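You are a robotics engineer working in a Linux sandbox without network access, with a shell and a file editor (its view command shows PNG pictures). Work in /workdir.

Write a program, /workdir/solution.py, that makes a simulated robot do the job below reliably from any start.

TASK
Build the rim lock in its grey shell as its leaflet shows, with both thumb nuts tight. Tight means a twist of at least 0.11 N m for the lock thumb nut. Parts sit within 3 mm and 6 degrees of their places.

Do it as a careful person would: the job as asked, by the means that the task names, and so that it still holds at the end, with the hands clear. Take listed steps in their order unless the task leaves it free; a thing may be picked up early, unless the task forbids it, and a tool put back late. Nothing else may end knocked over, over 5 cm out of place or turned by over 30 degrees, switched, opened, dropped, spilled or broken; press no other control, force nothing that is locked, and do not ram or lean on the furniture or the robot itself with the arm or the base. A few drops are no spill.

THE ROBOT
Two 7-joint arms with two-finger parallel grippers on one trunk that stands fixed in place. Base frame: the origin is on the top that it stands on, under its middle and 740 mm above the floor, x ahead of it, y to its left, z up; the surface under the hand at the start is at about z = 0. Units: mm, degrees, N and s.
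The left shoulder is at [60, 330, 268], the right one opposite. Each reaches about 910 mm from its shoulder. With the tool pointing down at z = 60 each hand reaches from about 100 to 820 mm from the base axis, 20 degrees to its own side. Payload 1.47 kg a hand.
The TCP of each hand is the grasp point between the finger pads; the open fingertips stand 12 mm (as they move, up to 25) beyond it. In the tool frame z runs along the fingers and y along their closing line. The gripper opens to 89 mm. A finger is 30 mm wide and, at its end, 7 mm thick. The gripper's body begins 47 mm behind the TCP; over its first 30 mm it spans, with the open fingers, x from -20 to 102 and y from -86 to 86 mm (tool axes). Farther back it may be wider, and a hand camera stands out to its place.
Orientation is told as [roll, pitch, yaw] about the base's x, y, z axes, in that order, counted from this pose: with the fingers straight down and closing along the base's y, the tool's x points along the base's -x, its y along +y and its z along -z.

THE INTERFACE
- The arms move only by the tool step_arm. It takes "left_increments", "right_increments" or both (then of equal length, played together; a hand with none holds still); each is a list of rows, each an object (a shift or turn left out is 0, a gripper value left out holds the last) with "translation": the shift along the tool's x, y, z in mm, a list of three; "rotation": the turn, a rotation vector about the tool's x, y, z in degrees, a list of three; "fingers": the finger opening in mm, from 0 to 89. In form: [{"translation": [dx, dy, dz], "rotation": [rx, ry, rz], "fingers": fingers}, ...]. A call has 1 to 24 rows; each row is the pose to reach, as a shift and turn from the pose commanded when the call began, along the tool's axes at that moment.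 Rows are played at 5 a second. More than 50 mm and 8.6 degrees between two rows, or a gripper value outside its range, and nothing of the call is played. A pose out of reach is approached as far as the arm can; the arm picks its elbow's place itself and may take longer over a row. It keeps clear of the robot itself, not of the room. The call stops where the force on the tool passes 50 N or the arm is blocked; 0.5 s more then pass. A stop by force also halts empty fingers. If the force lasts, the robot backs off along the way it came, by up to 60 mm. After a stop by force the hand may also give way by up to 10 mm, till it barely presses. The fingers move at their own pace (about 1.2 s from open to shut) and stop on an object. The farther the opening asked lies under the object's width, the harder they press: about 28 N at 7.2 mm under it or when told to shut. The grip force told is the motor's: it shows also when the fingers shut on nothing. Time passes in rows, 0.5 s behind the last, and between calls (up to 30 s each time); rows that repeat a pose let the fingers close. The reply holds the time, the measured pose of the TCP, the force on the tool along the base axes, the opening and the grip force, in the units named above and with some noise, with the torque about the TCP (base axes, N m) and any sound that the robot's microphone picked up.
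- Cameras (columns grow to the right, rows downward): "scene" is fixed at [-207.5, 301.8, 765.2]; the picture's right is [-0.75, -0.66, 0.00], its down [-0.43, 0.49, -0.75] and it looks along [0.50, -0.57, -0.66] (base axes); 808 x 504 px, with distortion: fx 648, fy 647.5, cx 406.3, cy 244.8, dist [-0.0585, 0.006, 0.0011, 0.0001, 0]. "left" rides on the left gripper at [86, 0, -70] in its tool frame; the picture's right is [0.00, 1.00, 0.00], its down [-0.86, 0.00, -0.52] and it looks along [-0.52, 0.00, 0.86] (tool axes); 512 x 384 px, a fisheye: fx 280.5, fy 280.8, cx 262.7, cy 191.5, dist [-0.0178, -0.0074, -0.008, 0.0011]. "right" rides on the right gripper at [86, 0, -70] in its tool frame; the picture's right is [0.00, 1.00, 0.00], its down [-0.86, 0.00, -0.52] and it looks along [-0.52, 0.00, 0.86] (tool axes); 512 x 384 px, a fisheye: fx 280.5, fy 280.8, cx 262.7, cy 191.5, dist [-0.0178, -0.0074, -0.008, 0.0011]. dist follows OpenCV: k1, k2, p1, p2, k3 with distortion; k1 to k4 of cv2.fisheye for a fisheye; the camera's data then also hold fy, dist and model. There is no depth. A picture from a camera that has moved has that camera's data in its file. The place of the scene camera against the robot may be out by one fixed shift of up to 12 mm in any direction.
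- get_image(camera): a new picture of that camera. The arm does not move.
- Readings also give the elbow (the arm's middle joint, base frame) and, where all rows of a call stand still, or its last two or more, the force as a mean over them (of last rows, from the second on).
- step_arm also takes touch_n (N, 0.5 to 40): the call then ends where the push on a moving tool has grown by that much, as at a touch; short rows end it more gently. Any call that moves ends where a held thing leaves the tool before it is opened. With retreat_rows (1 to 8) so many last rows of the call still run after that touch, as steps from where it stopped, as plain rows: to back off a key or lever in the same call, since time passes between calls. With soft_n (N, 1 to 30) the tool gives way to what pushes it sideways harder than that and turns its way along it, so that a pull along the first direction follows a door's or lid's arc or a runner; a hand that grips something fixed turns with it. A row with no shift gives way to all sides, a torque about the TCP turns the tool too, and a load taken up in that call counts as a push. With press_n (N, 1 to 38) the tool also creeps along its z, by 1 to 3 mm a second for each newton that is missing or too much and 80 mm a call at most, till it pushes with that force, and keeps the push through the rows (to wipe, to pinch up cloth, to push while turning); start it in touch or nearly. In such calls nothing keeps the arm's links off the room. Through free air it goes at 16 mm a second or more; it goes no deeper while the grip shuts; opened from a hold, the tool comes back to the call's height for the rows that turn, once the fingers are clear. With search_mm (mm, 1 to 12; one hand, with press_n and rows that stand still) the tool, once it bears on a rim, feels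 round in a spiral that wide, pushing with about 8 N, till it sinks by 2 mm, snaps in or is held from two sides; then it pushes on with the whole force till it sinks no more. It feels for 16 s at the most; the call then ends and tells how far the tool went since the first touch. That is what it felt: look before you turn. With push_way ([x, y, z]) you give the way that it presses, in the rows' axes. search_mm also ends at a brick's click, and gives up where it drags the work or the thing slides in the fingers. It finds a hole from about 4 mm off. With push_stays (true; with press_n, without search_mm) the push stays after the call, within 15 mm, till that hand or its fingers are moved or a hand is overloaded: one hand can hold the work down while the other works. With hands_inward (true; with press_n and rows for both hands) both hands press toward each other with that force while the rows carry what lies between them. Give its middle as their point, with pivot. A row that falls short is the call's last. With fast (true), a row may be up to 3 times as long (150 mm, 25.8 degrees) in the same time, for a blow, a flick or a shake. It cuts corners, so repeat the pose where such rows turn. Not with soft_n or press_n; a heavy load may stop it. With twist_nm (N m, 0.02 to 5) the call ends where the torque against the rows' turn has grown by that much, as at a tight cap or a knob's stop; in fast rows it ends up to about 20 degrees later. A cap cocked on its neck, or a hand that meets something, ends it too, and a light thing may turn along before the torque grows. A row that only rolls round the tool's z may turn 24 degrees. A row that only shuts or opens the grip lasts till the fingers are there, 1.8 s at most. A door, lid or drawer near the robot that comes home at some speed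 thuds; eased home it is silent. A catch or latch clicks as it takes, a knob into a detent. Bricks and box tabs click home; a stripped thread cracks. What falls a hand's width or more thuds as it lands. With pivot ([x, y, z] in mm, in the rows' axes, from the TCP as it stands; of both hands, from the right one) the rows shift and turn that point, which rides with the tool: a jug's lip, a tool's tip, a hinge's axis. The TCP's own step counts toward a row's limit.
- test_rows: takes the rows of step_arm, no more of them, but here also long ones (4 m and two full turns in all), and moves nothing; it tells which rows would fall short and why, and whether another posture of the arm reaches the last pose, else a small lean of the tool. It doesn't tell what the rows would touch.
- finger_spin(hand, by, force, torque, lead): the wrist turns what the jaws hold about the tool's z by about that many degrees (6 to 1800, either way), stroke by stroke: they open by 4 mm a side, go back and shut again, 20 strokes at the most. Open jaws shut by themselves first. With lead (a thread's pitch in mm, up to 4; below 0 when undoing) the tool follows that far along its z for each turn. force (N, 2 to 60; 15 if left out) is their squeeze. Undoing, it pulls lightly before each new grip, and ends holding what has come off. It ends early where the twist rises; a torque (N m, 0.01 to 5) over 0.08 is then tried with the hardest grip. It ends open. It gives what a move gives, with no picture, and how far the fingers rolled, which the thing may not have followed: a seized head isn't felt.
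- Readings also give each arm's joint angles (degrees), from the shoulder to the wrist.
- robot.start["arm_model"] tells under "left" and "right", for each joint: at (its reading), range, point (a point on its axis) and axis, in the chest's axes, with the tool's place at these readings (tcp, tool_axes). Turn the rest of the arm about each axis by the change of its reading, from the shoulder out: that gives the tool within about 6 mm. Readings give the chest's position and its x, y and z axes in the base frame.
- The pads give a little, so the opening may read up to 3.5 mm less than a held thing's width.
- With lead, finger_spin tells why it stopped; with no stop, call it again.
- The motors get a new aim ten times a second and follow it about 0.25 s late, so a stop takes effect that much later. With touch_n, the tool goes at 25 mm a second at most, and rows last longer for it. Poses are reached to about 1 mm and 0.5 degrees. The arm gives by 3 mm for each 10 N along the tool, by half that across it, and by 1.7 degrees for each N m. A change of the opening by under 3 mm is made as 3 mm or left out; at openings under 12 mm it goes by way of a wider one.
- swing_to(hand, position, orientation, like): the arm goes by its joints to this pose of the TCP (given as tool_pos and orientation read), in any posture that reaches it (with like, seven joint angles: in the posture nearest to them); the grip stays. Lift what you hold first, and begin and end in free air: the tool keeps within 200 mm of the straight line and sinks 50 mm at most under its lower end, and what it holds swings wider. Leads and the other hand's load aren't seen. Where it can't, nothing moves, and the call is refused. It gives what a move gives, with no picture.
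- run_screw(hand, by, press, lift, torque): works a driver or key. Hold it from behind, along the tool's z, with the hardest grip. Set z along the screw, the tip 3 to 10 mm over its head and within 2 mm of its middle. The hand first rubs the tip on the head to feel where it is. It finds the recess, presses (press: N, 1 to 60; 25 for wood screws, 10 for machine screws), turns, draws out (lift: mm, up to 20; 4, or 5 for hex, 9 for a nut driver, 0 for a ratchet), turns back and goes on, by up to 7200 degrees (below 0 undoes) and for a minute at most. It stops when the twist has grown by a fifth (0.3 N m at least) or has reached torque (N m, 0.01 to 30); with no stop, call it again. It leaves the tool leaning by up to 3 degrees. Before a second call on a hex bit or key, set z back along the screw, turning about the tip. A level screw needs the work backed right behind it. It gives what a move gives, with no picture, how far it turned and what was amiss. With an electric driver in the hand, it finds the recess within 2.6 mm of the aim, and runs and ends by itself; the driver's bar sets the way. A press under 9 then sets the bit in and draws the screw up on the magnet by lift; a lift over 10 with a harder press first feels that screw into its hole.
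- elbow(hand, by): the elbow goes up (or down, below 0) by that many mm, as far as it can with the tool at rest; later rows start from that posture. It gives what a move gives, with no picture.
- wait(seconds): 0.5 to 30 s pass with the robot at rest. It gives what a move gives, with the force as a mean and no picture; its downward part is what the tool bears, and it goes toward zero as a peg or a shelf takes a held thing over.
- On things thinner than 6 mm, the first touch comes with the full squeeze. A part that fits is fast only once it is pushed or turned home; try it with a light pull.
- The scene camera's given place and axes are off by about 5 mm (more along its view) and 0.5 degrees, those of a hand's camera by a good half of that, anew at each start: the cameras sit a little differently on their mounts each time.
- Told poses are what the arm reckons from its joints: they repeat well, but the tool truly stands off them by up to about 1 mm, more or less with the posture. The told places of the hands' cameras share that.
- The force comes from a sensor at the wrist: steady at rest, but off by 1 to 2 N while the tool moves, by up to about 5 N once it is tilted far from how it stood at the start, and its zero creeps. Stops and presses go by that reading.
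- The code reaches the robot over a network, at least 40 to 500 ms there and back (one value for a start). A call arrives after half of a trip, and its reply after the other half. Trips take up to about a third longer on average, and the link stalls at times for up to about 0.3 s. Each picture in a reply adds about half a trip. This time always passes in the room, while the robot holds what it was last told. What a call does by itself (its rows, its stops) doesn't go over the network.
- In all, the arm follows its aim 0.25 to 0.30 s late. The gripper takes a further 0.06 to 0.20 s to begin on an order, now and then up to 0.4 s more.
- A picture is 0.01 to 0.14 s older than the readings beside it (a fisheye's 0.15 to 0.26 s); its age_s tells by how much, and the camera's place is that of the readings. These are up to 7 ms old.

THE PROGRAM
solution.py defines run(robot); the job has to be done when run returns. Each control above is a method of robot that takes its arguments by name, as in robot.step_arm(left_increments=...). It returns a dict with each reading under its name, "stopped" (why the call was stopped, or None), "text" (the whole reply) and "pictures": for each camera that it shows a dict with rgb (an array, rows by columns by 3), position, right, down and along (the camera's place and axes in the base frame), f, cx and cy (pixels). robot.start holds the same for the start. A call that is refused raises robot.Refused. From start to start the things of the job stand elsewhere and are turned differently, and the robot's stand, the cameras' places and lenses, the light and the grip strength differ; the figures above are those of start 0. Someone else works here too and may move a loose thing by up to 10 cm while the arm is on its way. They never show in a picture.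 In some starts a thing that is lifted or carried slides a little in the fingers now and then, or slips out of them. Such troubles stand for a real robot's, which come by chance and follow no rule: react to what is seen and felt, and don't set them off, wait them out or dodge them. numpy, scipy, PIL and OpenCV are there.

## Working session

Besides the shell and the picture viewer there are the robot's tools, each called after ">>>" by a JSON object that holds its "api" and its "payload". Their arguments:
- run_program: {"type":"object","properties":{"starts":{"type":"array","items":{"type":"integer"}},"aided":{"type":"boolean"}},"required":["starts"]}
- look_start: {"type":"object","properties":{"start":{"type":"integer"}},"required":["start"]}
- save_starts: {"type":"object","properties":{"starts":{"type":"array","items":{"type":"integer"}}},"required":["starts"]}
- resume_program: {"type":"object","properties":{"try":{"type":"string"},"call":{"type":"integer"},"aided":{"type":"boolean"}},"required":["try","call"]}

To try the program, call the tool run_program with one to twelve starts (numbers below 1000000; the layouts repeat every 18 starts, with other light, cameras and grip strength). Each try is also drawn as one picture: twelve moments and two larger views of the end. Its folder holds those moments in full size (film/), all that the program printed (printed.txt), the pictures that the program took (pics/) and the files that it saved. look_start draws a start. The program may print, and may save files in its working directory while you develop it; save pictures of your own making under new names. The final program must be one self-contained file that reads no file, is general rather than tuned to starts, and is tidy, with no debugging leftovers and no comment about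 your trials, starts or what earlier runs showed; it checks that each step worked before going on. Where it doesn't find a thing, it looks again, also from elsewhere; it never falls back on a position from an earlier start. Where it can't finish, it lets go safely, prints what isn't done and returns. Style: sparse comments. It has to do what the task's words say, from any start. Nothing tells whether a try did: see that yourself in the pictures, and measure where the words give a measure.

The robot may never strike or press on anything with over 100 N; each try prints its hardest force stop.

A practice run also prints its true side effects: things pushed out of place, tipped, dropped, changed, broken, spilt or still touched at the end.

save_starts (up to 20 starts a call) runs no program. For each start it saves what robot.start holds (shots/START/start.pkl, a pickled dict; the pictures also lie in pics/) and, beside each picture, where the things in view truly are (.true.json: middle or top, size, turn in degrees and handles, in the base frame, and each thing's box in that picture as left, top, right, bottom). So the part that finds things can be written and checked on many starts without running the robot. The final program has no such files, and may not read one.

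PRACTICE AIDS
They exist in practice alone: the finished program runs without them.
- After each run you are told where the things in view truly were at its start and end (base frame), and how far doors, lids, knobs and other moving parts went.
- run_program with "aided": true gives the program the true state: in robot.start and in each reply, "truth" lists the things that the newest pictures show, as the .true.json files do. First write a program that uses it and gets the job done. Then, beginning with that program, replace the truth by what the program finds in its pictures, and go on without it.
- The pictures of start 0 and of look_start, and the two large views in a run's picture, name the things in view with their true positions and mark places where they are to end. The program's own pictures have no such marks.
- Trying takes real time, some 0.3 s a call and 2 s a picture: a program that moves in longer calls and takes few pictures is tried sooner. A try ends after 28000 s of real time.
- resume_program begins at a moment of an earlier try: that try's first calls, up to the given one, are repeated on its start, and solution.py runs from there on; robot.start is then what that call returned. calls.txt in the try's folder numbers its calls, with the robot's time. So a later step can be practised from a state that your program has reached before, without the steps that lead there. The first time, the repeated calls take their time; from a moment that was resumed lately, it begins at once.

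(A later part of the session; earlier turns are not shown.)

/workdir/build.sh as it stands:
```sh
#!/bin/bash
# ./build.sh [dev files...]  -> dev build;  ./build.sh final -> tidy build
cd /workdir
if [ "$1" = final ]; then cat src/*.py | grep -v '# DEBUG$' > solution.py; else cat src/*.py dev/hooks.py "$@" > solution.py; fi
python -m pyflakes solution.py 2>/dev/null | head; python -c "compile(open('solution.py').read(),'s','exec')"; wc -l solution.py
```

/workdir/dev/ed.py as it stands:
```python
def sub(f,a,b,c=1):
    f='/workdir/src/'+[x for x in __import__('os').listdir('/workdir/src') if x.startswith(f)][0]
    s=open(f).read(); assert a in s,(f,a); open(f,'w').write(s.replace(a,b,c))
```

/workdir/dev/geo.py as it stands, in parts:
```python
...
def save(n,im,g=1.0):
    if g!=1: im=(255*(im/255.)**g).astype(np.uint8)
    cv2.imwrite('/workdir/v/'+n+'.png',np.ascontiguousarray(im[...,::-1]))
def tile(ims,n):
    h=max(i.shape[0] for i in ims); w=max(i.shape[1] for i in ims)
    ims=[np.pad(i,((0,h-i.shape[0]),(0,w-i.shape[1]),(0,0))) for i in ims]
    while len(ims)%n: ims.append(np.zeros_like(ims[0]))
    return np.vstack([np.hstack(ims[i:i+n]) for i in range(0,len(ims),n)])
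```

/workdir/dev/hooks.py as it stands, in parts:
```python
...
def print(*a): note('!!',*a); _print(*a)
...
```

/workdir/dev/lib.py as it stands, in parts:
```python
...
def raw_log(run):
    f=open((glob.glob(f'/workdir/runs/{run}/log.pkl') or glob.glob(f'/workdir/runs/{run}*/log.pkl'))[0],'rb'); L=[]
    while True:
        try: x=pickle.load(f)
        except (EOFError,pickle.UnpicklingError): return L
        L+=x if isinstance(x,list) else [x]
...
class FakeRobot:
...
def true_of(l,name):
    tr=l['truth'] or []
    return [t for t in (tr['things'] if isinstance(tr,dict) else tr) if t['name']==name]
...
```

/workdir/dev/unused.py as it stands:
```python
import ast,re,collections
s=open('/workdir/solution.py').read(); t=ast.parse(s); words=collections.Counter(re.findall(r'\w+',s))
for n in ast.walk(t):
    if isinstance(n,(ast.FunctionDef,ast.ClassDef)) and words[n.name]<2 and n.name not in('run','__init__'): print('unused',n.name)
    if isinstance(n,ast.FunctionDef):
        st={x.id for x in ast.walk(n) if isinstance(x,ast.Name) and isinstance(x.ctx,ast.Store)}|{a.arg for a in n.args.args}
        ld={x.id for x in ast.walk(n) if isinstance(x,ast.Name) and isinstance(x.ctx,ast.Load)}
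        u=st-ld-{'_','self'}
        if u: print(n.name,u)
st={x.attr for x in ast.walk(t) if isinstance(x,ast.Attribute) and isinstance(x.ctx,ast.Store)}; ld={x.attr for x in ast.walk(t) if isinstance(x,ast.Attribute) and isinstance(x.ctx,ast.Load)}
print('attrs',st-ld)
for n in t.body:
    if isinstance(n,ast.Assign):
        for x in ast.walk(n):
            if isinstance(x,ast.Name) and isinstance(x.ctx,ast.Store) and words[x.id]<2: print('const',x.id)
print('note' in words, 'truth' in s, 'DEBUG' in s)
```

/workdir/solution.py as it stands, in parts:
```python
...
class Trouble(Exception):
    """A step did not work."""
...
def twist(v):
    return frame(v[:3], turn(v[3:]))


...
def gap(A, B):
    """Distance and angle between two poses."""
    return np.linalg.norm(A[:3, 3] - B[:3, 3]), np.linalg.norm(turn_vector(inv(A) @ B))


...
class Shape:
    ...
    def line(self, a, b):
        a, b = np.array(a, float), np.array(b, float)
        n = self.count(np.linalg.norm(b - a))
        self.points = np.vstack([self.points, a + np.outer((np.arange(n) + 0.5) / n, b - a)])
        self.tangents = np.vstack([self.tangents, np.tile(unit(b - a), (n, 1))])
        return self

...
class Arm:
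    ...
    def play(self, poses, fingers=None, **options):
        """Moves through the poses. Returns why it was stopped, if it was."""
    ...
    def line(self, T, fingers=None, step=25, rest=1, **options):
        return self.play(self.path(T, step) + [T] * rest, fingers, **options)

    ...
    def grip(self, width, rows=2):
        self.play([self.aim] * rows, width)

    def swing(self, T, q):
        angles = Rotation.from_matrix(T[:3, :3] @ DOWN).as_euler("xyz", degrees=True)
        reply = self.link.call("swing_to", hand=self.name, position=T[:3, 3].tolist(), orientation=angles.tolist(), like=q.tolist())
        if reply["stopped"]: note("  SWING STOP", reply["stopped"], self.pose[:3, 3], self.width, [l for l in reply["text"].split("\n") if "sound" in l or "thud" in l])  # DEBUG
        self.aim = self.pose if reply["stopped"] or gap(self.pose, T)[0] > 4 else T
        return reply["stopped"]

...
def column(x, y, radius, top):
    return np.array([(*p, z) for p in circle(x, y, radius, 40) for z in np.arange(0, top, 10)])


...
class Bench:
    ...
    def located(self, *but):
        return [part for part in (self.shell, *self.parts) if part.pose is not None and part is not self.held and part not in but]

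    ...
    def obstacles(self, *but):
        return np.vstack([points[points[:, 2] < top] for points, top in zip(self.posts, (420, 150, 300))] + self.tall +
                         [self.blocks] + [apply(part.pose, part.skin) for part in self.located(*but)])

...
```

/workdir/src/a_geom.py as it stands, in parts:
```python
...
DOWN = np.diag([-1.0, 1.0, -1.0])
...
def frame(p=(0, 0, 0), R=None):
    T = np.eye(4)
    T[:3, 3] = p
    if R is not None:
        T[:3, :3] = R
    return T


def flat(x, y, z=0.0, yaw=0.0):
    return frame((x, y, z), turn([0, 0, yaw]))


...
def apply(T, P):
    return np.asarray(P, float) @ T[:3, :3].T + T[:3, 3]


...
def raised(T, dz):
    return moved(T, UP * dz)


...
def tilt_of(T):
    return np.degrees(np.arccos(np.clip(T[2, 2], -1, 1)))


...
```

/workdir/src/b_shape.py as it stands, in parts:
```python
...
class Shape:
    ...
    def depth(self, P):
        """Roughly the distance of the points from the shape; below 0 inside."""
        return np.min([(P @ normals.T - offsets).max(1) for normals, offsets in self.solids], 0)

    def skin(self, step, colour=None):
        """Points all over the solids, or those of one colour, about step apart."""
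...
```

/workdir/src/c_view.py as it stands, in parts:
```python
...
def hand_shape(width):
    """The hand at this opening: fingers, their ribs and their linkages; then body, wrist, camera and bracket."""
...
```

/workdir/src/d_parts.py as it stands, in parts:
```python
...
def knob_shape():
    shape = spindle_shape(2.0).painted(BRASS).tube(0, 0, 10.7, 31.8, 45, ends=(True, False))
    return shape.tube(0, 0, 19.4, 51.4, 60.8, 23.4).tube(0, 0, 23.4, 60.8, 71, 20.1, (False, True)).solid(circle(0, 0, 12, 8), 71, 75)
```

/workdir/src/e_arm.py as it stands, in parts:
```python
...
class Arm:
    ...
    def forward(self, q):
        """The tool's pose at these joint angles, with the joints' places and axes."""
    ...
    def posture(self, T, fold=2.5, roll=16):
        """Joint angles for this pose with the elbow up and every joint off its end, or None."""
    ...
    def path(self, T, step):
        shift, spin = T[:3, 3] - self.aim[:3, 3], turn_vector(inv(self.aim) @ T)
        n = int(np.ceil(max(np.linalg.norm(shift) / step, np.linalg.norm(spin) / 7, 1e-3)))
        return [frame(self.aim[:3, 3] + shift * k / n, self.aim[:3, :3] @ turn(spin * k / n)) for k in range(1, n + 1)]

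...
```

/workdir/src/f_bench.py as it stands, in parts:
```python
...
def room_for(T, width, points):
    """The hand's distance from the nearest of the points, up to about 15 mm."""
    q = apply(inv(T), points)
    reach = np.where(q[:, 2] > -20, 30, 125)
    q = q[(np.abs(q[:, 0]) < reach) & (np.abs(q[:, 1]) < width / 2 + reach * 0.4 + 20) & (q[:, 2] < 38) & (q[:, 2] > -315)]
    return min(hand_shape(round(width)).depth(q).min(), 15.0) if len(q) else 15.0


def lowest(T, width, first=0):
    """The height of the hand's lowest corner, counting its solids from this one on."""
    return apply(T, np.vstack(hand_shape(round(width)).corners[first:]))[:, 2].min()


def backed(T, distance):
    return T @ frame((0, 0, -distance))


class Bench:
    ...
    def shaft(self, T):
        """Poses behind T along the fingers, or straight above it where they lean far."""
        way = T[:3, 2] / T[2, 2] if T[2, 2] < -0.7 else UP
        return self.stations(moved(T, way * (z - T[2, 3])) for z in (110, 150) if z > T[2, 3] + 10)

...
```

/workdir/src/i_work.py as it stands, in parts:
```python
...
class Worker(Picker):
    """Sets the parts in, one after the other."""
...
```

```bash
cd /workdir; grep -n -B4 -A3 -E "STOP|turned in the" runs/034_start65/notes.txt | cut -c1-190 | tail -70; echo ======; grep -n -B3 -A2 -E "STOP" runs/034_start64/notes.txt | cut -c1-190
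```

```text
43-    in hand 0 0.72 0.72 (0.12 -0.02 0.02 0.01 0.02 0.00) False [#50 d [ 0.3 -0.7 -1.9] dyaw -0 tilt 1/0.4]
44-    shell (-0.26 0.07 0.00 0.00 0.00 -0.01) (0.70 557)
45-    in hand 0 0.72 0.72 (0.13 0.01 0.02 0.01 0.02 -0.00) False [#51 d [ 0.6  0.1 -1.2] dyaw -1 tilt 1/0.4]
46-    shell (-0.31 -0.04 0.00 0.00 0.00 0.00) (0.73 554)
47:  STOP stopped in row 1 (right hand): the held thing left the tool; the commanded pose is now the measured one 1.01 0.37 (320.80 -239.80 70.90) 15.60 ()
48-  down (0.00 0.00 0.00) 4.22 (-0.72 0.25 0.19)
49-!! the brass lever has slipped out; trying again
50-  recognise ((-1.76 307.41 -160.37 0.25) (-1.79 392.03 -160.37 0.25))
--
93-  side 0.00 3.75
94-  plan (90 0 0) 0.00 cost 1.95 span 24.30 opening 34.30 seat True
95-  pick 1.55 [#93 true [261.0, -30.0, 18.0] yaw -94.0 tilt 0 | est [261.6 -30.5  17.6] -93.6]
96-  floor True 0.41
97:  STOP stopped in row 4 (right hand): the held thing left the tool; the commanded pose is now the measured one 2.68 0.45 (261.70 -27.80 44.30) 16.50 ()
98-  width 16.50
99-!! the black lever is not between the fingers; trying again
100-  recognise ((1.47 256.90 -27.97 16.16) (0.71 256.06 -26.14 0.32))
--
262-  pick 1.92 [#201 true [402.0, -628.0, 15.0] yaw 135.0 tilt 72 | est [ 402.3 -627.7   15.6] -135.1]
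263-  width 45.10
264-    spindle 0 [#202 true [402.0, -627.0, 15.0] yaw 136.0 tilt 72 | est [ 402.6 -627.4   15.6] -135.2]
265-  gripped 0.61 [#202 d [-0.6  0.4 -0.6] dyaw -89 tilt 72/71.6]
266:  STOP stopped in row 4 (right hand): the held thing left the tool; the commanded pose is now the measured one 311.16 104.70 (476.40 -610.30 128.40) 38.70 ()
267-!! stopped on the way; trying again
268-  recognise ((0.41 459.34 -691.45 0.15))
269-  hunt 43 (498.75 -668.30 26.19) 101.26 64.57 (((479.00 -677.00 15.00) 116.00 72))
--
276-  pick 1.88 [#257 true [479.0, -677.0, 15.0] yaw 116.0 tilt 72 | est [ 478.2 -677.    15.4] -153.8]
277-  width 45.10
278-    spindle 0 [#258 true [479.0, -677.0, 15.0] yaw 116.0 tilt 72 | est [ 478.4 -677.    15.4] -153.6]
279-  gripped 0.62 [#258 d [ 0.6  0.  -0.4] dyaw -90 tilt 72/71.8]
280:  STOP stopped in row 22 (right hand): the held thing left the tool; the commanded pose is now the measured one 0.49 0.31 (350.80 -597.00 330.40) 38.50 (heard: thud, thud)
281-!! stopped on the way; trying again
282-  recognise ((0.62 410.10 -706.71 0.24) (0.45 464.32 -652.45 0.26))
283-  hunt 24 (384.84 -510.42 22.34) -102.38 64.93 (((488.00 -720.00 16.00) 104.00 73))
--
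294-  carried 41 (-21.49 0.90 22.60 0.03 -2.92 -0.14 3.60)
295-    in hand 0 0.46 0.46 (0.35 -0.45 0.04 0.12 -0.02 -0.24) False [#315 d [-0.7 -0.3 -1.2] dyaw 76 tilt 1/0.2]
296-    in hand 1 0.61 0.61 (-1.04 0.03 1.86 1.01 0.93 0.00) True [#315 d [ 0.8 -0.5 -0.4] dyaw 77 tilt 1/1.1]
297-    spindle -14 [#315 true [353.0, -263.0, 114.0] yaw 166.0 tilt 1 | est [ 352.2 -262.5  114.4] 75.3]
298:!! the knob has turned in the fingers; trying again
299-    in hand 0 0.71 0.71 (-0.05 0.41 0.03 -0.14 -0.01 0.26) False [#316 d [ 0.8 -0.5 -0.4] dyaw 92 tilt 1/1.1]
300-    spindle 0 [#316 true [353.0, -263.0, 114.0] yaw 167.0 tilt 1 | est [ 352.2 -262.5  114.4] 75.3]
301-  carried 21 (17.12 1.86 -20.10 -0.39 6.71 -0.33 -6.81)
--
312-    spindle -2 [#322 true [335.0, -591.0, 38.0] yaw 131.0 tilt 0 | est [ 334.5 -590.7   38.3] -140.0]
313-  width 45.10
314-    spindle 0 [#323 true [335.0, -591.0, 38.0] yaw 131.0 tilt 1 | est [ 334.5 -591.4   38.3] -140.0]
315-  gripped 0.53 [#323 d [ 0.5  0.4 -0.3] dyaw -89 tilt 1/0.0]
316:  STOP stopped in row 14 (right hand): the held thing left the tool; the commanded pose is now the measured one 123.26 19.30 (387.10 -381.10 140.10) 38.50 ()
317-!! stopped on the way; trying again
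318-  recognise ((0.60 396.36 -355.76 -0.02) (0.48 398.45 -368.87 0.37))
319-  hunt 193 (401.69 -401.43 15.98) 17.84 71.90 (((401.00 -401.00 15.00) -162.00 72))
======
10-  gripped 0.61 [#31 d [0.2 0.1 0.5] dyaw 0 tilt 0/0.0]
11-    in hand 0 0.56 0.56 (0.53 0.16 0.06 -0.01 -0.07 -0.13) False [#32 d [0.2 0.6 0. ] dyaw 0 tilt 0/0.0]
12-  carried 38 (45.71 0.10 -45.70 -0.13 -1.08 -0.15 0.82)
13:  STOP stopped in row 5 (right hand): the held thing left the tool; the commanded pose is now the measured one 26.68 0.39 (268.20 -618.90 67.00) 20.00 ()
14-  put down (264.03 -643.85) 0.00 37.19
15-  put down (246.03 -643.85) 0.00 13.69
--
52-  floor True 0.71
53-  width 24.00
54-  gripped 0.64 [#58 d [-0.4  0.4  0.5] dyaw -1 tilt 0/0.0]
55:  STOP stopped in row 6 (right hand): the held thing left the tool; the commanded pose is now the measured one 143.27 2.32 (302.50 -100.10 93.90) 16.10 ()
56-!! stopped on the way; trying again
57-  recognise ((1.13 272.07 -113.40 0.62) (0.38 231.42 -39.71 16.23))
```

```bash
cd /workdir; sed -n '/== knob/,$p' runs/034_start65/notes.txt | grep -vE "spindle|recognise|in hand|shell" | cut -c1-170; sed -n '/^class Grip/,/^def kit/p' src/d_table.py; sed -n '/^def kit/,$p' src/d_table.py
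```

```text
== knob 1841.10 191
  hunt 157 (402.37 -627.61 15.40) -135.10 71.50 (((402.00 -628.00 15.00) 135.00 72))
  hunt 152 (402.35 -627.70 15.58) -135.11 71.64 (((402.00 -628.00 15.00) 135.00 72))
  plan (0 42 0) 32.06 cost 13.12 span 46.80 opening 56.80 seat True
  pick 1.92 [#201 true [402.0, -628.0, 15.0] yaw 135.0 tilt 72 | est [ 402.3 -627.7   15.6] -135.1]
  width 45.10
  gripped 0.61 [#202 d [-0.6  0.4 -0.6] dyaw -89 tilt 72/71.6]
  STOP stopped in row 4 (right hand): the held thing left the tool; the commanded pose is now the measured one 311.16 104.70 (476.40 -610.30 128.40) 38.70 ()
!! stopped on the way; trying again
  hunt 43 (498.75 -668.30 26.19) 101.26 64.57 (((479.00 -677.00 15.00) 116.00 72))
  hunt -23 (286.89 -184.53 58.00) 110.38 8.73 (((479.00 -677.00 15.00) 116.00 72))
spotted (knob) missing
  hunt 157 (478.23 -677.00 15.37) -153.75 71.83 (((479.00 -677.00 15.00) 116.00 72))
  plan (0 42 0) 32.23 cost 41.37 span 46.80 opening 51.80 seat True
  pick 1.88 [#257 true [479.0, -677.0, 15.0] yaw 116.0 tilt 72 | est [ 478.2 -677.    15.4] -153.8]
  width 45.10
  gripped 0.62 [#258 d [ 0.6  0.  -0.4] dyaw -90 tilt 72/71.8]
  STOP stopped in row 22 (right hand): the held thing left the tool; the commanded pose is now the measured one 0.49 0.31 (350.80 -597.00 330.40) 38.50 (heard: thud, thud
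!! stopped on the way; trying again
  hunt 24 (384.84 -510.42 22.34) -102.38 64.93 (((488.00 -720.00 16.00) 104.00 73))
  hunt -23 (283.40 -205.66 45.62) 164.22 49.09 (((488.00 -720.00 16.00) 104.00 73))
spotted (knob) missing
  hunt 145 (488.51 -719.35 16.38) 82.96 73.64 (((488.00 -720.00 16.00) 104.00 73))
  plan (0 -42 0) 33.96 cost 49.64 span 46.80 opening 51.80 seat True
  pick 1.48 [#313 true [488.0, -720.0, 16.0] yaw 104.0 tilt 73 | est [ 488.5 -719.4   16.4] 83.0]
  width 46.40
  gripped 0.49 [#314 d [ 0.9 -0.4 -0.3] dyaw 27 tilt 73/73.6]
  carried 41 (-21.49 0.90 22.60 0.03 -2.92 -0.14 3.60)
!! the knob has turned in the fingers; trying again
  carried 21 (17.12 1.86 -20.10 -0.39 6.71 -0.33 -6.81)
  put down (336.00 -590.00) 0.00 -0.35
  hunt 190 (334.68 -590.66 38.27) -140.00 0.00 (((335.00 -591.00 38.00) 131.00 0))
  plan (0 0 0) 0.00 cost 0.42 span 46.80 opening 56.80 seat True
  pick 1.92 [#322 true [335.0, -591.0, 38.0] yaw 131.0 tilt 0 | est [ 334.7 -590.7   38.3] -138.0]
  width 45.10
  gripped 0.53 [#323 d [ 0.5  0.4 -0.3] dyaw -89 tilt 1/0.0]
  STOP stopped in row 14 (right hand): the held thing left the tool; the commanded pose is now the measured one 123.26 19.30 (387.10 -381.10 140.10) 38.50 ()
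!! stopped on the way; trying again
  hunt 193 (401.69 -401.43 15.98) 17.84 71.90 (((401.00 -401.00 15.00) -162.00 72))
  plan (0 -32 0) 39.90 cost 13.72 span 46.80 opening 51.80 seat True
  pick 1.62 [#330 true [401.0, -401.0, 15.0] yaw -162.0 tilt 72 | est [ 401.7 -401.4   16. ] 17.8]
  width 46.90
  gripped 0.65 [#331 d [ 0.4 -0.1 -0.9] dyaw -179 tilt 72/71.9]
  carried 21 (13.02 -0.07 -13.00 0.11 0.22 -0.20 -0.11)
  down (0.00 0.00 0.00) 0.07 (-0.24 -0.31 0.13)
  check knob (1.01 0.09 0.29) 1.74 (0.72 592) [#338 true [353.0, -263.0, 64.0] yaw -88.0 tilt 0 | est [ 353.2 -262.8   64.2] 90.1]
!! The lock is built and both thumb nuts are tight.
class Grip:
    """A way to hold a part: where, across which direction and how wide.

    The fingertips hold at the height tip; where floor is given they first feel for that height. spare is the room a
    side to let go with in the shell; a grip without it only serves to fetch the part.
    """

    def __init__(self, x, y, across, width, floor, tip, spare=None, turns=(0, 180)):
        self.x, self.y, self.across, self.width = x, y, across, width
        self.floor, self.tip, self.spare, self.turns = floor, tip, spare, turns
        self.is_pinch = tip is None

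    def hold(self, extra, lean):
        """The tool's pose in the part's frame. A leaning finger takes the part near its lowest corner."""
        R = tool(self.across - 90 + extra, lean)
        edge = np.array([14.0 * np.sign(-R[2, 0]), 0, 0]) if lean else np.zeros(3)
        corner = np.array([self.x, self.y, self.tip]) + R @ edge * (1, 1, 0) * (1 - min(abs(lean) / 45, 0.6))
        return frame(corner - R @ (edge + (0, 0, reach_of_tips(self.width))), R)


class Part:
    """A part of the kit, and where it is thought to be.

    face is the height that shows most from above, period the turn after which it looks the same, drop how far above
    its seat the hand has to let it go, and tilts how far from level it may lie.
    """

    def __init__(self, name, shape, face, seat=np.eye(4), grips=(), period=360, heights=(0,), drop=0.0, tilts=0.0, doubts=(0, 180)):
        self.name, self.shape, self.face, self.seat, self.grips = name, shape, face, seat, grips
        self.period, self.drop, self.tilts, self.doubts = period, drop, tilts, doubts
        self.rests = [flat(0, 0, z) for z in heights]
        self.skin = shape.skin(3.0)
        self.centre, self.length = (self.skin.min(0) + self.skin.max(0)) / 2, np.ptp(self.skin[:, :2], axis=0).max()
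        self.fine_skin = shape.skin(0.5 + self.length / 70)
        self.clears = (33 if seat[2, 3] > 18 else 36 if period == 90 else 20) - seat[2, 3]
        inner = np.random.default_rng(0).uniform(self.skin.min(0), self.skin.max(0), (2000, 3))
        self.weight = inner[shape.depth(inner) < 0].mean(0)
        self.detour, self.lies = (45, 72) if self.is_knob else (15, 0)
        self.pose, self.seated, self.fallen = None, False, False

    @property
    def thing(self):
        return self.shape, self.pose

    @property
    def middle(self):
        return apply(self.pose, self.centre)

    @property
    def bottom(self):
        return apply(self.pose, self.shape.vertices)[:, 2].min()

    @property
    def cloud(self):
        return apply(self.pose, np.vstack([self.shape.vertices, self.skin[::25]]))

    @property
    def is_lever(self):
        return self.name.endswith("lever")

    @property
    def is_nut(self):
        return self.period == 1

    @property
    def is_knob(self):
        return self.period == 90

    def tidied(self, T):
        """The pose among those that look like T that is simplest to work with."""
        about = frame(self.centre)
        if self.period == 180:
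            T = min((T @ about @ frame(R=turn([a, 0, 0])) @ inv(about) for a in range(0, 360, 90)), key=tilt_of)
        if self.period < 180 and tilt_of(T) > 20:
            T = T @ flat(0, 0, 0, bearing(T[2]) + 90)
        if tilt_of(T) < 2.5:
            T = flat(*apply(T, self.centre), yaw_of(T)) @ inv(about)
        return T

    def seats(self):
        """The poses in the shell's frame that all look the same."""
        return [self.seat @ flat(0, 0, 0, a) for a in range(0, 360, max(self.period, 15))]


def kit():
def kit():
    """The parts in the leaflet's order."""
    parts = [Part("dead bolt", dead_bolt_shape(), 10, flat(-30.6, -28),
                  [Grip(-34.1, 0, 0, 39, None, 9.8, 3.5), Grip(-28, 0, 90, 27.8, 0, 3)])]
    for k, (name, colour, outer, inner) in enumerate((("brass", BRASS, (-2.9, 4.9), (-2.6, 6.6)), ("black", DARK, (-3.7, 3.1), (-5.6, 3.9)),
                                                      ("copper", COPPER, (-2.9, 3.4), (-4.3, 5.2)))):
        seat = flat(16, -28, 3 * k + 3, (np.mean(outer) + 0.4) * 1.35) @ flat(-23.1, 0)
        grips = [Grip(-1, 0, 90, 24.3, 0, -0.1, 3), Grip(0, 0, 0, 66.4, 0, -0.1)]
        parts.append(Part(f"{name} lever", lever_shape(colour, outer, inner), 3, seat, grips, heights=(16, 0), drop=9.3 - 3 * k))
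    parts += [Part("latch bolt", latch_shape(), 11, flat(-26.7, 33.1), [Grip(-13, 0, 90, 8.2, 0, 2, 1.9)]),
              Part("latch spring", spring_shape(), 8, flat(55.8, 33.1), [Grip(0, 0, 90, 9.7, 0, 4.6, 1.5), Grip(0, 0, 0, 33.8, 0, 1)],
                   180, drop=1.2, doubts=(0,)),
              Part("follower", follower_shape(), 18, flat(12, 4), [Grip(0, -2.5, 0, 18.3, 0, 13, 2.5), Grip(0, 6.5, 90, 31.3, 0, 4)],
                   doubts=(0, 90, 180, 270)),
              Part("cover", cover_shape(), 3, flat(0, 0, 20), [Grip(12, 4, 18, 32.2, 2.8, 4, 5, AROUND)], heights=(8,), tilts=6)]
    for name, (x, y) in zip(("first", "second"), STUDS):
        grips = [Grip(0, 0, 0, 19.3, 0, 3.5, 4, AROUND)]
        parts.append(Part(f"{name} thumb nut", nut_shape(), 12, flat(x, y, 22.8), grips, 1, drop=4.7, doubts=(0,)))
    return parts + [Part("knob", knob_shape(), 64, flat(12, 4, 4.5), [Grip(0, 0, 0, 46.8, None, 47, 6, AROUND)], 90, doubts=(0,))]
```

```bash
cd /workdir; cat > /tmp/t.py <<'EOF'
import sys; sys.path.insert(0,'/workdir/dev')
from lib import *
L=raw_log('034_start65'); last=None
for k,l in enumerate(L[:202]):
    t=true_of(l,'door knob')
    if t:
        s=(tuple(t[0]['centre']),t[0].get('tilt'))
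        if s!=last: print(k,l.get('tag'),s,'prev seen',seen if last else None)
        last=s; seen=k
EOF
python3 /tmp/t.py; grep -n -E "^==|put down|!!" runs/034_start65/notes.txt | head -40 | cut -c1-100 | tr '\n' '|'
```

```text
0  ((360.0, -583.0, 38.0), 0) prev seen None
73 brass lever ((402.0, -628.0, 15.0), 72) prev seen 72
4:== dead bolt 138.70 28|13:  put down (245.86 -644.05) 0.00 3.10|31:== brass lever 315.90 45|49:!! the brass lever has slipped out; trying again|57:!! the brass lever is not between the fingers; trying again|64:!! the fingers met something above the brass lever; trying again|72:  put down (246.00 -644.00) 0.00 1.08|91:== black lever 706.60 91|99:!! the black lever is not between the fingers; trying again|114:== copper lever 824.00 104|129:== latch bolt 900.20 114|145:== latch spring 987.30 125|159:== follower 1067.70 135|170:  put down (240.35 -665.26) 0.00 -0.22|186:== cover 1236.10 154|207:== first thumb nut 1323.00 165|219:  put down (246.00 -662.00) 0.00 0.31|236:== second thumb nut 1612.40 180|256:== knob 1841.10 191|267:!! stopped on the way; trying again|281:!! stopped on the way; trying again|298:!! the knob has turned in the fingers; trying again|302:  put down (336.00 -590.00) 0.00 -0.35|317:!! stopped on the way; trying again|337:!! The lock is built and both thumb nuts are tight.|
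```

```bash
cd /workdir; sed -n '1,4p;57,76p' runs/034_start65/notes.txt | cut -c1-190; cat > /tmp/t.py <<'EOF'
import sys; sys.path.insert(0,'/workdir/dev')
from lib import *
L=raw_log('034_start65')
for k in range(70,76):
    l=L[k]; print(k,np.round(l['p']),round(tilt_of(frame(R=l['R']@DOWN))),l['w'],np.round(l['q']),[(t['centre'],t['tilt']) for t in true_of(l,'door knob')],l.get('t'))
save('a',tile([L[k]['pic']['rgb'] for k in range(71,75)],2))
EOF
python3 /tmp/t.py; sed -n '/def free_places/,$p' src/h_plan.py
```

```text
floor 0.46 (1.06 1.92 -7.54 -0.20 -0.15 -0.24)
calibrated 11 (1.05 2.13 -7.93 -0.20 -0.15 -0.24) (349.94 -250.12 22.24) -89.90 (0.78 8863)
spotted () missing
== dead bolt 138.70 28
!! the brass lever is not between the fingers; trying again
  recognise ((0.05 307.95 -162.38 16.08) (0.04 390.88 -162.41 16.06))
  hunt 165 (328.44 -240.93 28.83) -61.55 0.00 (((328.00 -241.00 28.00) -62.00 3))
  side 0.00 8.35
  plan (90 12 0) 12.00 cost 27.90 span 24.30 opening 29.30 seat False
  pick 1.76 [#65 true [328.0, -241.0, 28.0] yaw -62.0 tilt 3 | est [ 328.4 -240.9   28.8] -61.5]
  floor True 3.99
!! the fingers met something above the brass lever; trying again
  recognise ((0.03 308.07 -162.31 16.09) (-0.76 286.86 -183.21 16.10))
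  hunt 165 (328.42 -241.08 28.61) -61.57 0.00 (((328.00 -241.00 28.00) -62.00 3))
  side 0.00 8.66
  plan pinch 30.00 cost 28.53 span 24.20 opening 27.20 seat False
  pick 1.52 [#72 true [328.0, -241.0, 28.0] yaw -62.0 tilt 3 | est [ 328.4 -241.1   28.6] -61.6]
  width 24.00
  carried 31 (25.74 2.06 -28.80 -0.03 7.17 0.47 -6.58)
  put down (246.00 -644.00) 0.00 1.08
  check dead bolt (0.35 0.49 1.19) 1.70 (0.71 1087) [#76 true [322.0, -219.0, 31.0] yaw -91.0 tilt 0 | est [ 321.6 -219.9   31. ] -90.5]
  recognise ((2.19 245.81 -643.58 0.39) (0.69 242.01 -650.17 16.49))
  hunt 218 (245.94 -643.77 2.01) -60.69 0.00 (((246.00 -644.00 2.00) -61.00 0))
  side 0.00 10.87
70 [ 334. -255.  113.] 0 88.9 [ 16. -27.  -0. 163.  -0.  44. -93.] [([360.0, -583.0, 38.0], 0)] 517.6
71 [ 324. -228.  113.] 0 88.9 [ 20. -27.   1. 163.   1.  44.  92.] [([360.0, -583.0, 38.0], 0)] 524.2
72 [ 341. -263.   95.] 30 88.9 [ -2.  -9.  -2. 152.  30.  58.  37.] [([360.0, -583.0, 38.0], 0)] 539.8
73 [ 348. -255.  152.] 0 88.4 [ 15. -29.  -0. 157.  -0.  52. 129.] [([402.0, -628.0, 15.0], 72)] 586.0
74 [ 354. -253.  152.] 0 88.4 [ 14. -27.   1. 156.   1.  51.  44.] [([402.0, -628.0, 15.0], 72)] 590.7
75 [ 353. -246.  152.] 0 88.4 [ 16. -27.  -1. 156.  -0.  51. -44.] [([402.0, -628.0, 15.0], 72)] 595.3
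    def free_places(self, part):
        """Poses on bare table from which the held part is easily taken again, best first."""
        chart, taken = self.clutter([], *BENCH)
        spots = chart.points[::6, ::6].reshape(-1, 3) * (1, 1, 0)
        room = 3 * ndimage.distance_transform_edt(~taken & chart.seen)[::6, ::6].ravel() - part.length / 2
        points = self.obstacles()
        room = np.minimum(room, spatial.cKDTree(points[::4, :2]).query(spots[:, :2])[0] - part.length / 2)
        cost = self.remoteness(spots) / 40 + np.linalg.norm(spots - self.arm.aim[:3, 3], axis=1) / 120
        cost += np.maximum(0, 45 + 25 * self.plan.grip.is_pinch - room) / 3
        cost += 100 * (room < 15) + 100 * (np.linalg.norm(spots, axis=1) < 240)
        cost += np.maximum(0, np.degrees(np.arctan2(*(spots - self.arm.base).T[1::-1])) - 45)
        inside = self.around(self.shell.pose)
        again = [plan for plan in usual_plans(part) if plan.cost < 2.1 and self.seat_for(part, plan, inside)[0] is not None]
        again = again[::3] if part.period < 180 else again
        for upright, spot in itertools.product(itertools.islice(self.uprights(part), 6), spots[np.argsort(cost)[:40]]):
            poses = [flat(*spot, a) @ upright for a in range(0, 360, 20)]
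            costs = [self.wrist_cost(P @ inv(self.inside)) - 9 * part.is_knob * P[:3, 2] @ unit(spot - self.arm.base) +
                     min([self.wrist_cost(flat(*spot, yaw_of(P)) @ plan.hold) for plan in again] or [0]) for P in poses]
            for k in np.argsort(costs)[:4 + 8 * self.plan.grip.is_pinch]:
                T = poses[k] @ inv(self.inside)
                if min(room_for(pose, self.arm.width + 12, points) for pose in (T, backed(T, 45))) > 8 and self.can_work_at(T):
                    yield poses[k]
                    break
```

View /workdir/v/a.png

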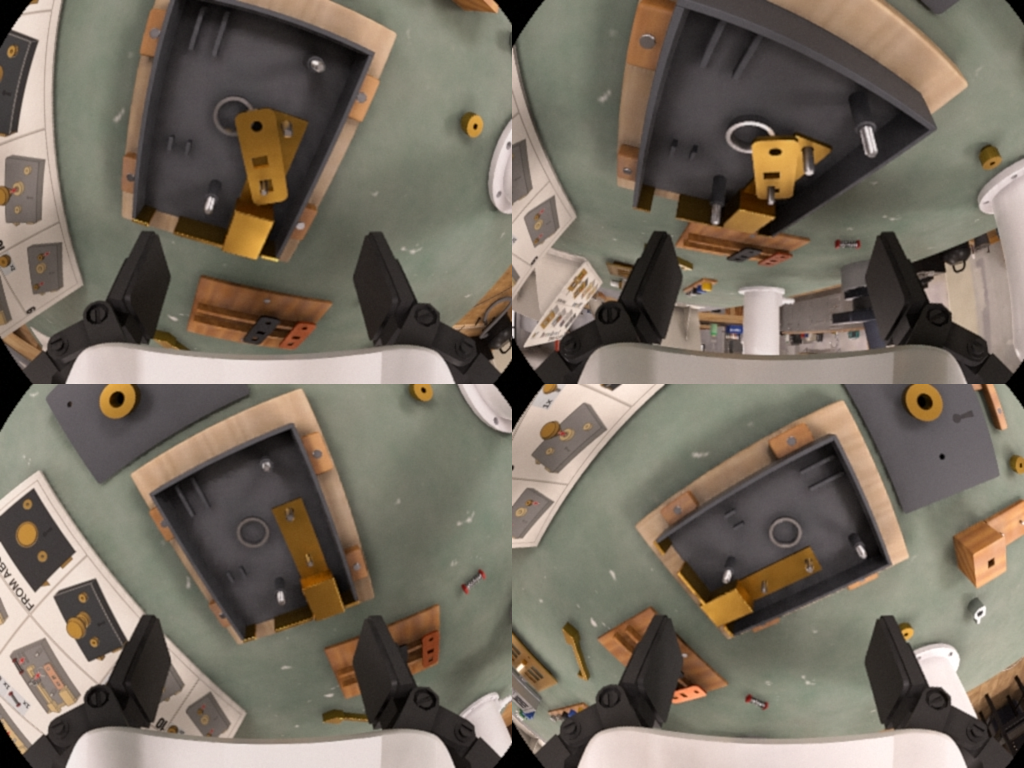

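```bash
cd /workdir; cat > /tmp/t.py <<'EOF'
import sys; sys.path.insert(0,'/workdir/dev')
from lib import *
L=raw_log('034_start65'); l=L[72]; H=frame(l['p'],l['R'])@frame((0,0,45))
inside=inv(H)@flat(328.4,-241.1,27.1,-61.6); T=flat(246,-644,0.5,-60.7)@inv(inside)
pts=apply(flat(360,-583,0.5),knob_shape().skin(3.))
print(T[:3,3],T[:3,2],T[:3,0])
for name,P,wd in (('down',T,24),('open',T,48),('over',raised(T,55),24),('back',backed(T,48),48),('back89',backed(T,48),89),('up89',raised(backed(T,48),max(0,50-lowest(backed(T,48),89))),89),('+20',raised(backed(T,48),25),89),('+40',raised(backed(T,48),45),89)):
    print(name,P[:3,3].round(),room_for(P,wd,pts),hand_shape(wd).depth(apply(inv(P),pts)).min())
EOF
python3 /tmp/t.py; awk '$2>540 && $2<587' runs/034_start65/calls.txt | awk '{printf "%s:%s:%s ", $1,$2,substr($4,1,4)}'
```

```text
[ 247.56 -645.84   29.37] [-0.25  0.44 -0.87] [ 0.42 -0.75 -0.5 ]
down [ 248. -646.   29.] 15.0 50.509620773265596
open [ 248. -646.   29.] 15.0 38.509620773265596
over [ 248. -646.   84.] 15.0 50.509620773265596
back [ 259. -667.   71.] 15.0 41.40899593623655
back89 [ 259. -667.   71.] 15.0 43.23639216685817
up89 [ 259. -667.   71.] 15.0 43.23639216685817
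+20 [ 259. -667.   96.] 15.0 47.6096207732656
+40 [ 259. -667.  116.] 15.0 48.87819772844723
306:540.2:get_ 307:542.4:step 308:544.0:step 309:547.1:step 310:548.4:step 311:549.6:step 312:551.0:step 313:553.0:step 314:555.1:step 315:556.1:step 316:562.2:step 317:564.6:step 318:566.2:swin 319:568.1:step 320:571.6:step 321:573.8:step 322:575.9:step 323:577.8:step 324:579.6:step 325:581.0:step 326:584.6:swin 327:586.0:wait 328:586.4:get_ 
```

```bash
cd /workdir; cat >> /tmp/t.py <<'EOF'
w=Worker(FakeRobot(65)); a=w.arm
S=backed(T,48); q0=a.posture(S); q1=np.array(L[73]['q'],float); print(q0.round(),q1.round())
E=frame(L[73]['p'],L[73]['R']); q1=a.posture(E)
def scan(q0,q1,wd):
    out=[]
    for s in np.linspace(0,1,41):
        P=a.forward(q0+(q1-q0)*s)[0]; out.append(hand_shape(wd).depth(apply(inv(P),pts)).min())
    return np.round(out).astype(int)
print(scan(q0,q1,89))
for P,q in w.shaft(S): print(P[2,3],scan(q,q1,89))
A=raised(H,50); print('carry',scan(a.posture(A),a.posture(raised(T,55)),24))
EOF
python3 /tmp/t.py | tail -8; grep -n headroom -B1 -A6 src/*.py | head -40
```

```text
[ 43  35  23  12   6   0  -2  -2   0   5   8  12  19  25  31  37  46  57  68  79  89  98 102 108 114 120 122 125 127 129 131 133 135 137 141 142 146 150 154
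 159 162]
110.0 [ 51  44  38  34  33  33  34  34  35  36  37  38  40  41  44  47  52  57  66  76  87  99 110 119 125 129 134 139 140 141 142 143 143 144 144 147 147 151 155
 159 162]
150.0 [ 81  79  77  76  75  74  74  73  73  72  72  73  73  73  74  74  75  75  78  82  86  96 108 119 131 140 144 148 154 154 154 153 153 152 151 150 152 153 155
 159 162]
carry [161 153 144 136 128 119 112 105  99  93  87  83  78  73  68  63  58  52  46  39  34  30  30  31  34  37  37  36  30  24  20  14  11  10  12  19  27  29  33
  40  51]
src/h_plan.py-146-
src/h_plan.py:147:    def headroom(self, part, T, points):
src/h_plan.py-148-        """How near the part comes to anything tall when it is drawn back along the tool."""
src/h_plan.py-149-        tall = points[points[:, 2] > self.table + 55]
src/h_plan.py-150-        return min(part.shape.depth(apply(inv(moved(part.pose, -T[:3, 2] * d)), tall)).min(initial=99) for d in (15, 30, 48))
src/h_plan.py-151-
src/h_plan.py-152-    def cheapest(self, part, plans, near, failed):
src/h_plan.py-153-        inside, own, best = self.around(self.shell.pose, part), apply(part.pose, part.skin), None
--
src/h_plan.py-165-            room = plan.room = self.clearance(part, plan, near)
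src/h_plan.py:166:            plan.cost += max(0, 6 - room) / 2 + (room < 0.5) * (20 - 3 * room) + 3 * max(0, 7 - self.headroom(part, T, near))
src/h_plan.py-167-            if (best and plan.cost > best.cost) or (grip.is_pinch and room < -1):
src/h_plan.py-168-                continue
src/h_plan.py-169-            if ((plan.lean or plan.skew or grip.is_pinch) and room_for(T, plan.opening, own) < 0.5) or not self.can_work_at(T):
src/h_plan.py-170-                continue
src/h_plan.py-171-            plan.seat, cost = self.seat_for(part, plan, inside)
src/h_plan.py-172-            plan.cost += cost
```

```bash
cd /workdir; cat > /tmp/e.py <<'EOF'
import sys; sys.path.insert(0,'dev')
from ed import sub
sub('f_b','''        arm, points = self.arm, self.obstacles()
        distance, angle = gap(arm.aim, T)
''','''        arm, points = self.arm, np.vstack([self.obstacles(), *self.berths()])
        distance, angle = gap(arm.aim, T)
''')
sub('f_b','''    def is_free(self, T, points, margin, floor=0.0):
''','''    def berths(self):
        """Extra room round the knob while it stands, since a brush would topple it."""
        standing = [part for part in self.located() if part.is_knob and not part.seated and tilt_of(part.pose) < 20]
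        return [apply(part.pose, column(0, 0, 36, 91)) for part in standing]

    def is_free(self, T, points, margin, floor=0.0):
''')
sub('i_','max(grip.width - 8, 0), 4)','max(grip.width - 10, 0), 4)')
sub('f_b','''        if arm.play([arm.forward(q0 + (q - q0) * s)[0] @ twist(error * (1 - s)) for s in np.linspace(0, 1, n + 1)[1:]]):
            raise Trouble("stopped on the way")
''','''        self.go_on(arm.play([arm.forward(q0 + (q - q0) * s)[0] @ twist(error * (1 - s)) for s in np.linspace(0, 1, n + 1)[1:]]))
''')
sub('f_b','''            if self.arm.swing(T, q):
                raise Trouble("stopped on the way")
''','''            self.go_on(self.arm.swing(T, q))
''')
sub('f_b','''        if self.arm.line(T, rest=rest, **options):
            raise Trouble("stopped on the way")
''','''        self.go_on(self.arm.line(T, rest=rest, **options))

    def go_on(self, stopped):
        if stopped:
            raise Trouble(f"the {self.held.name} has slipped out" if self.held and "left the tool" in stopped else "stopped on the way")
''')
EOF
python3 /tmp/e.py; ./build.sh final; python3 dev/unused.py | tail -5; awk 'length>140' solution.py | wc -l
```

```text
2219 solution.py
attrs set()
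False False False
0
```

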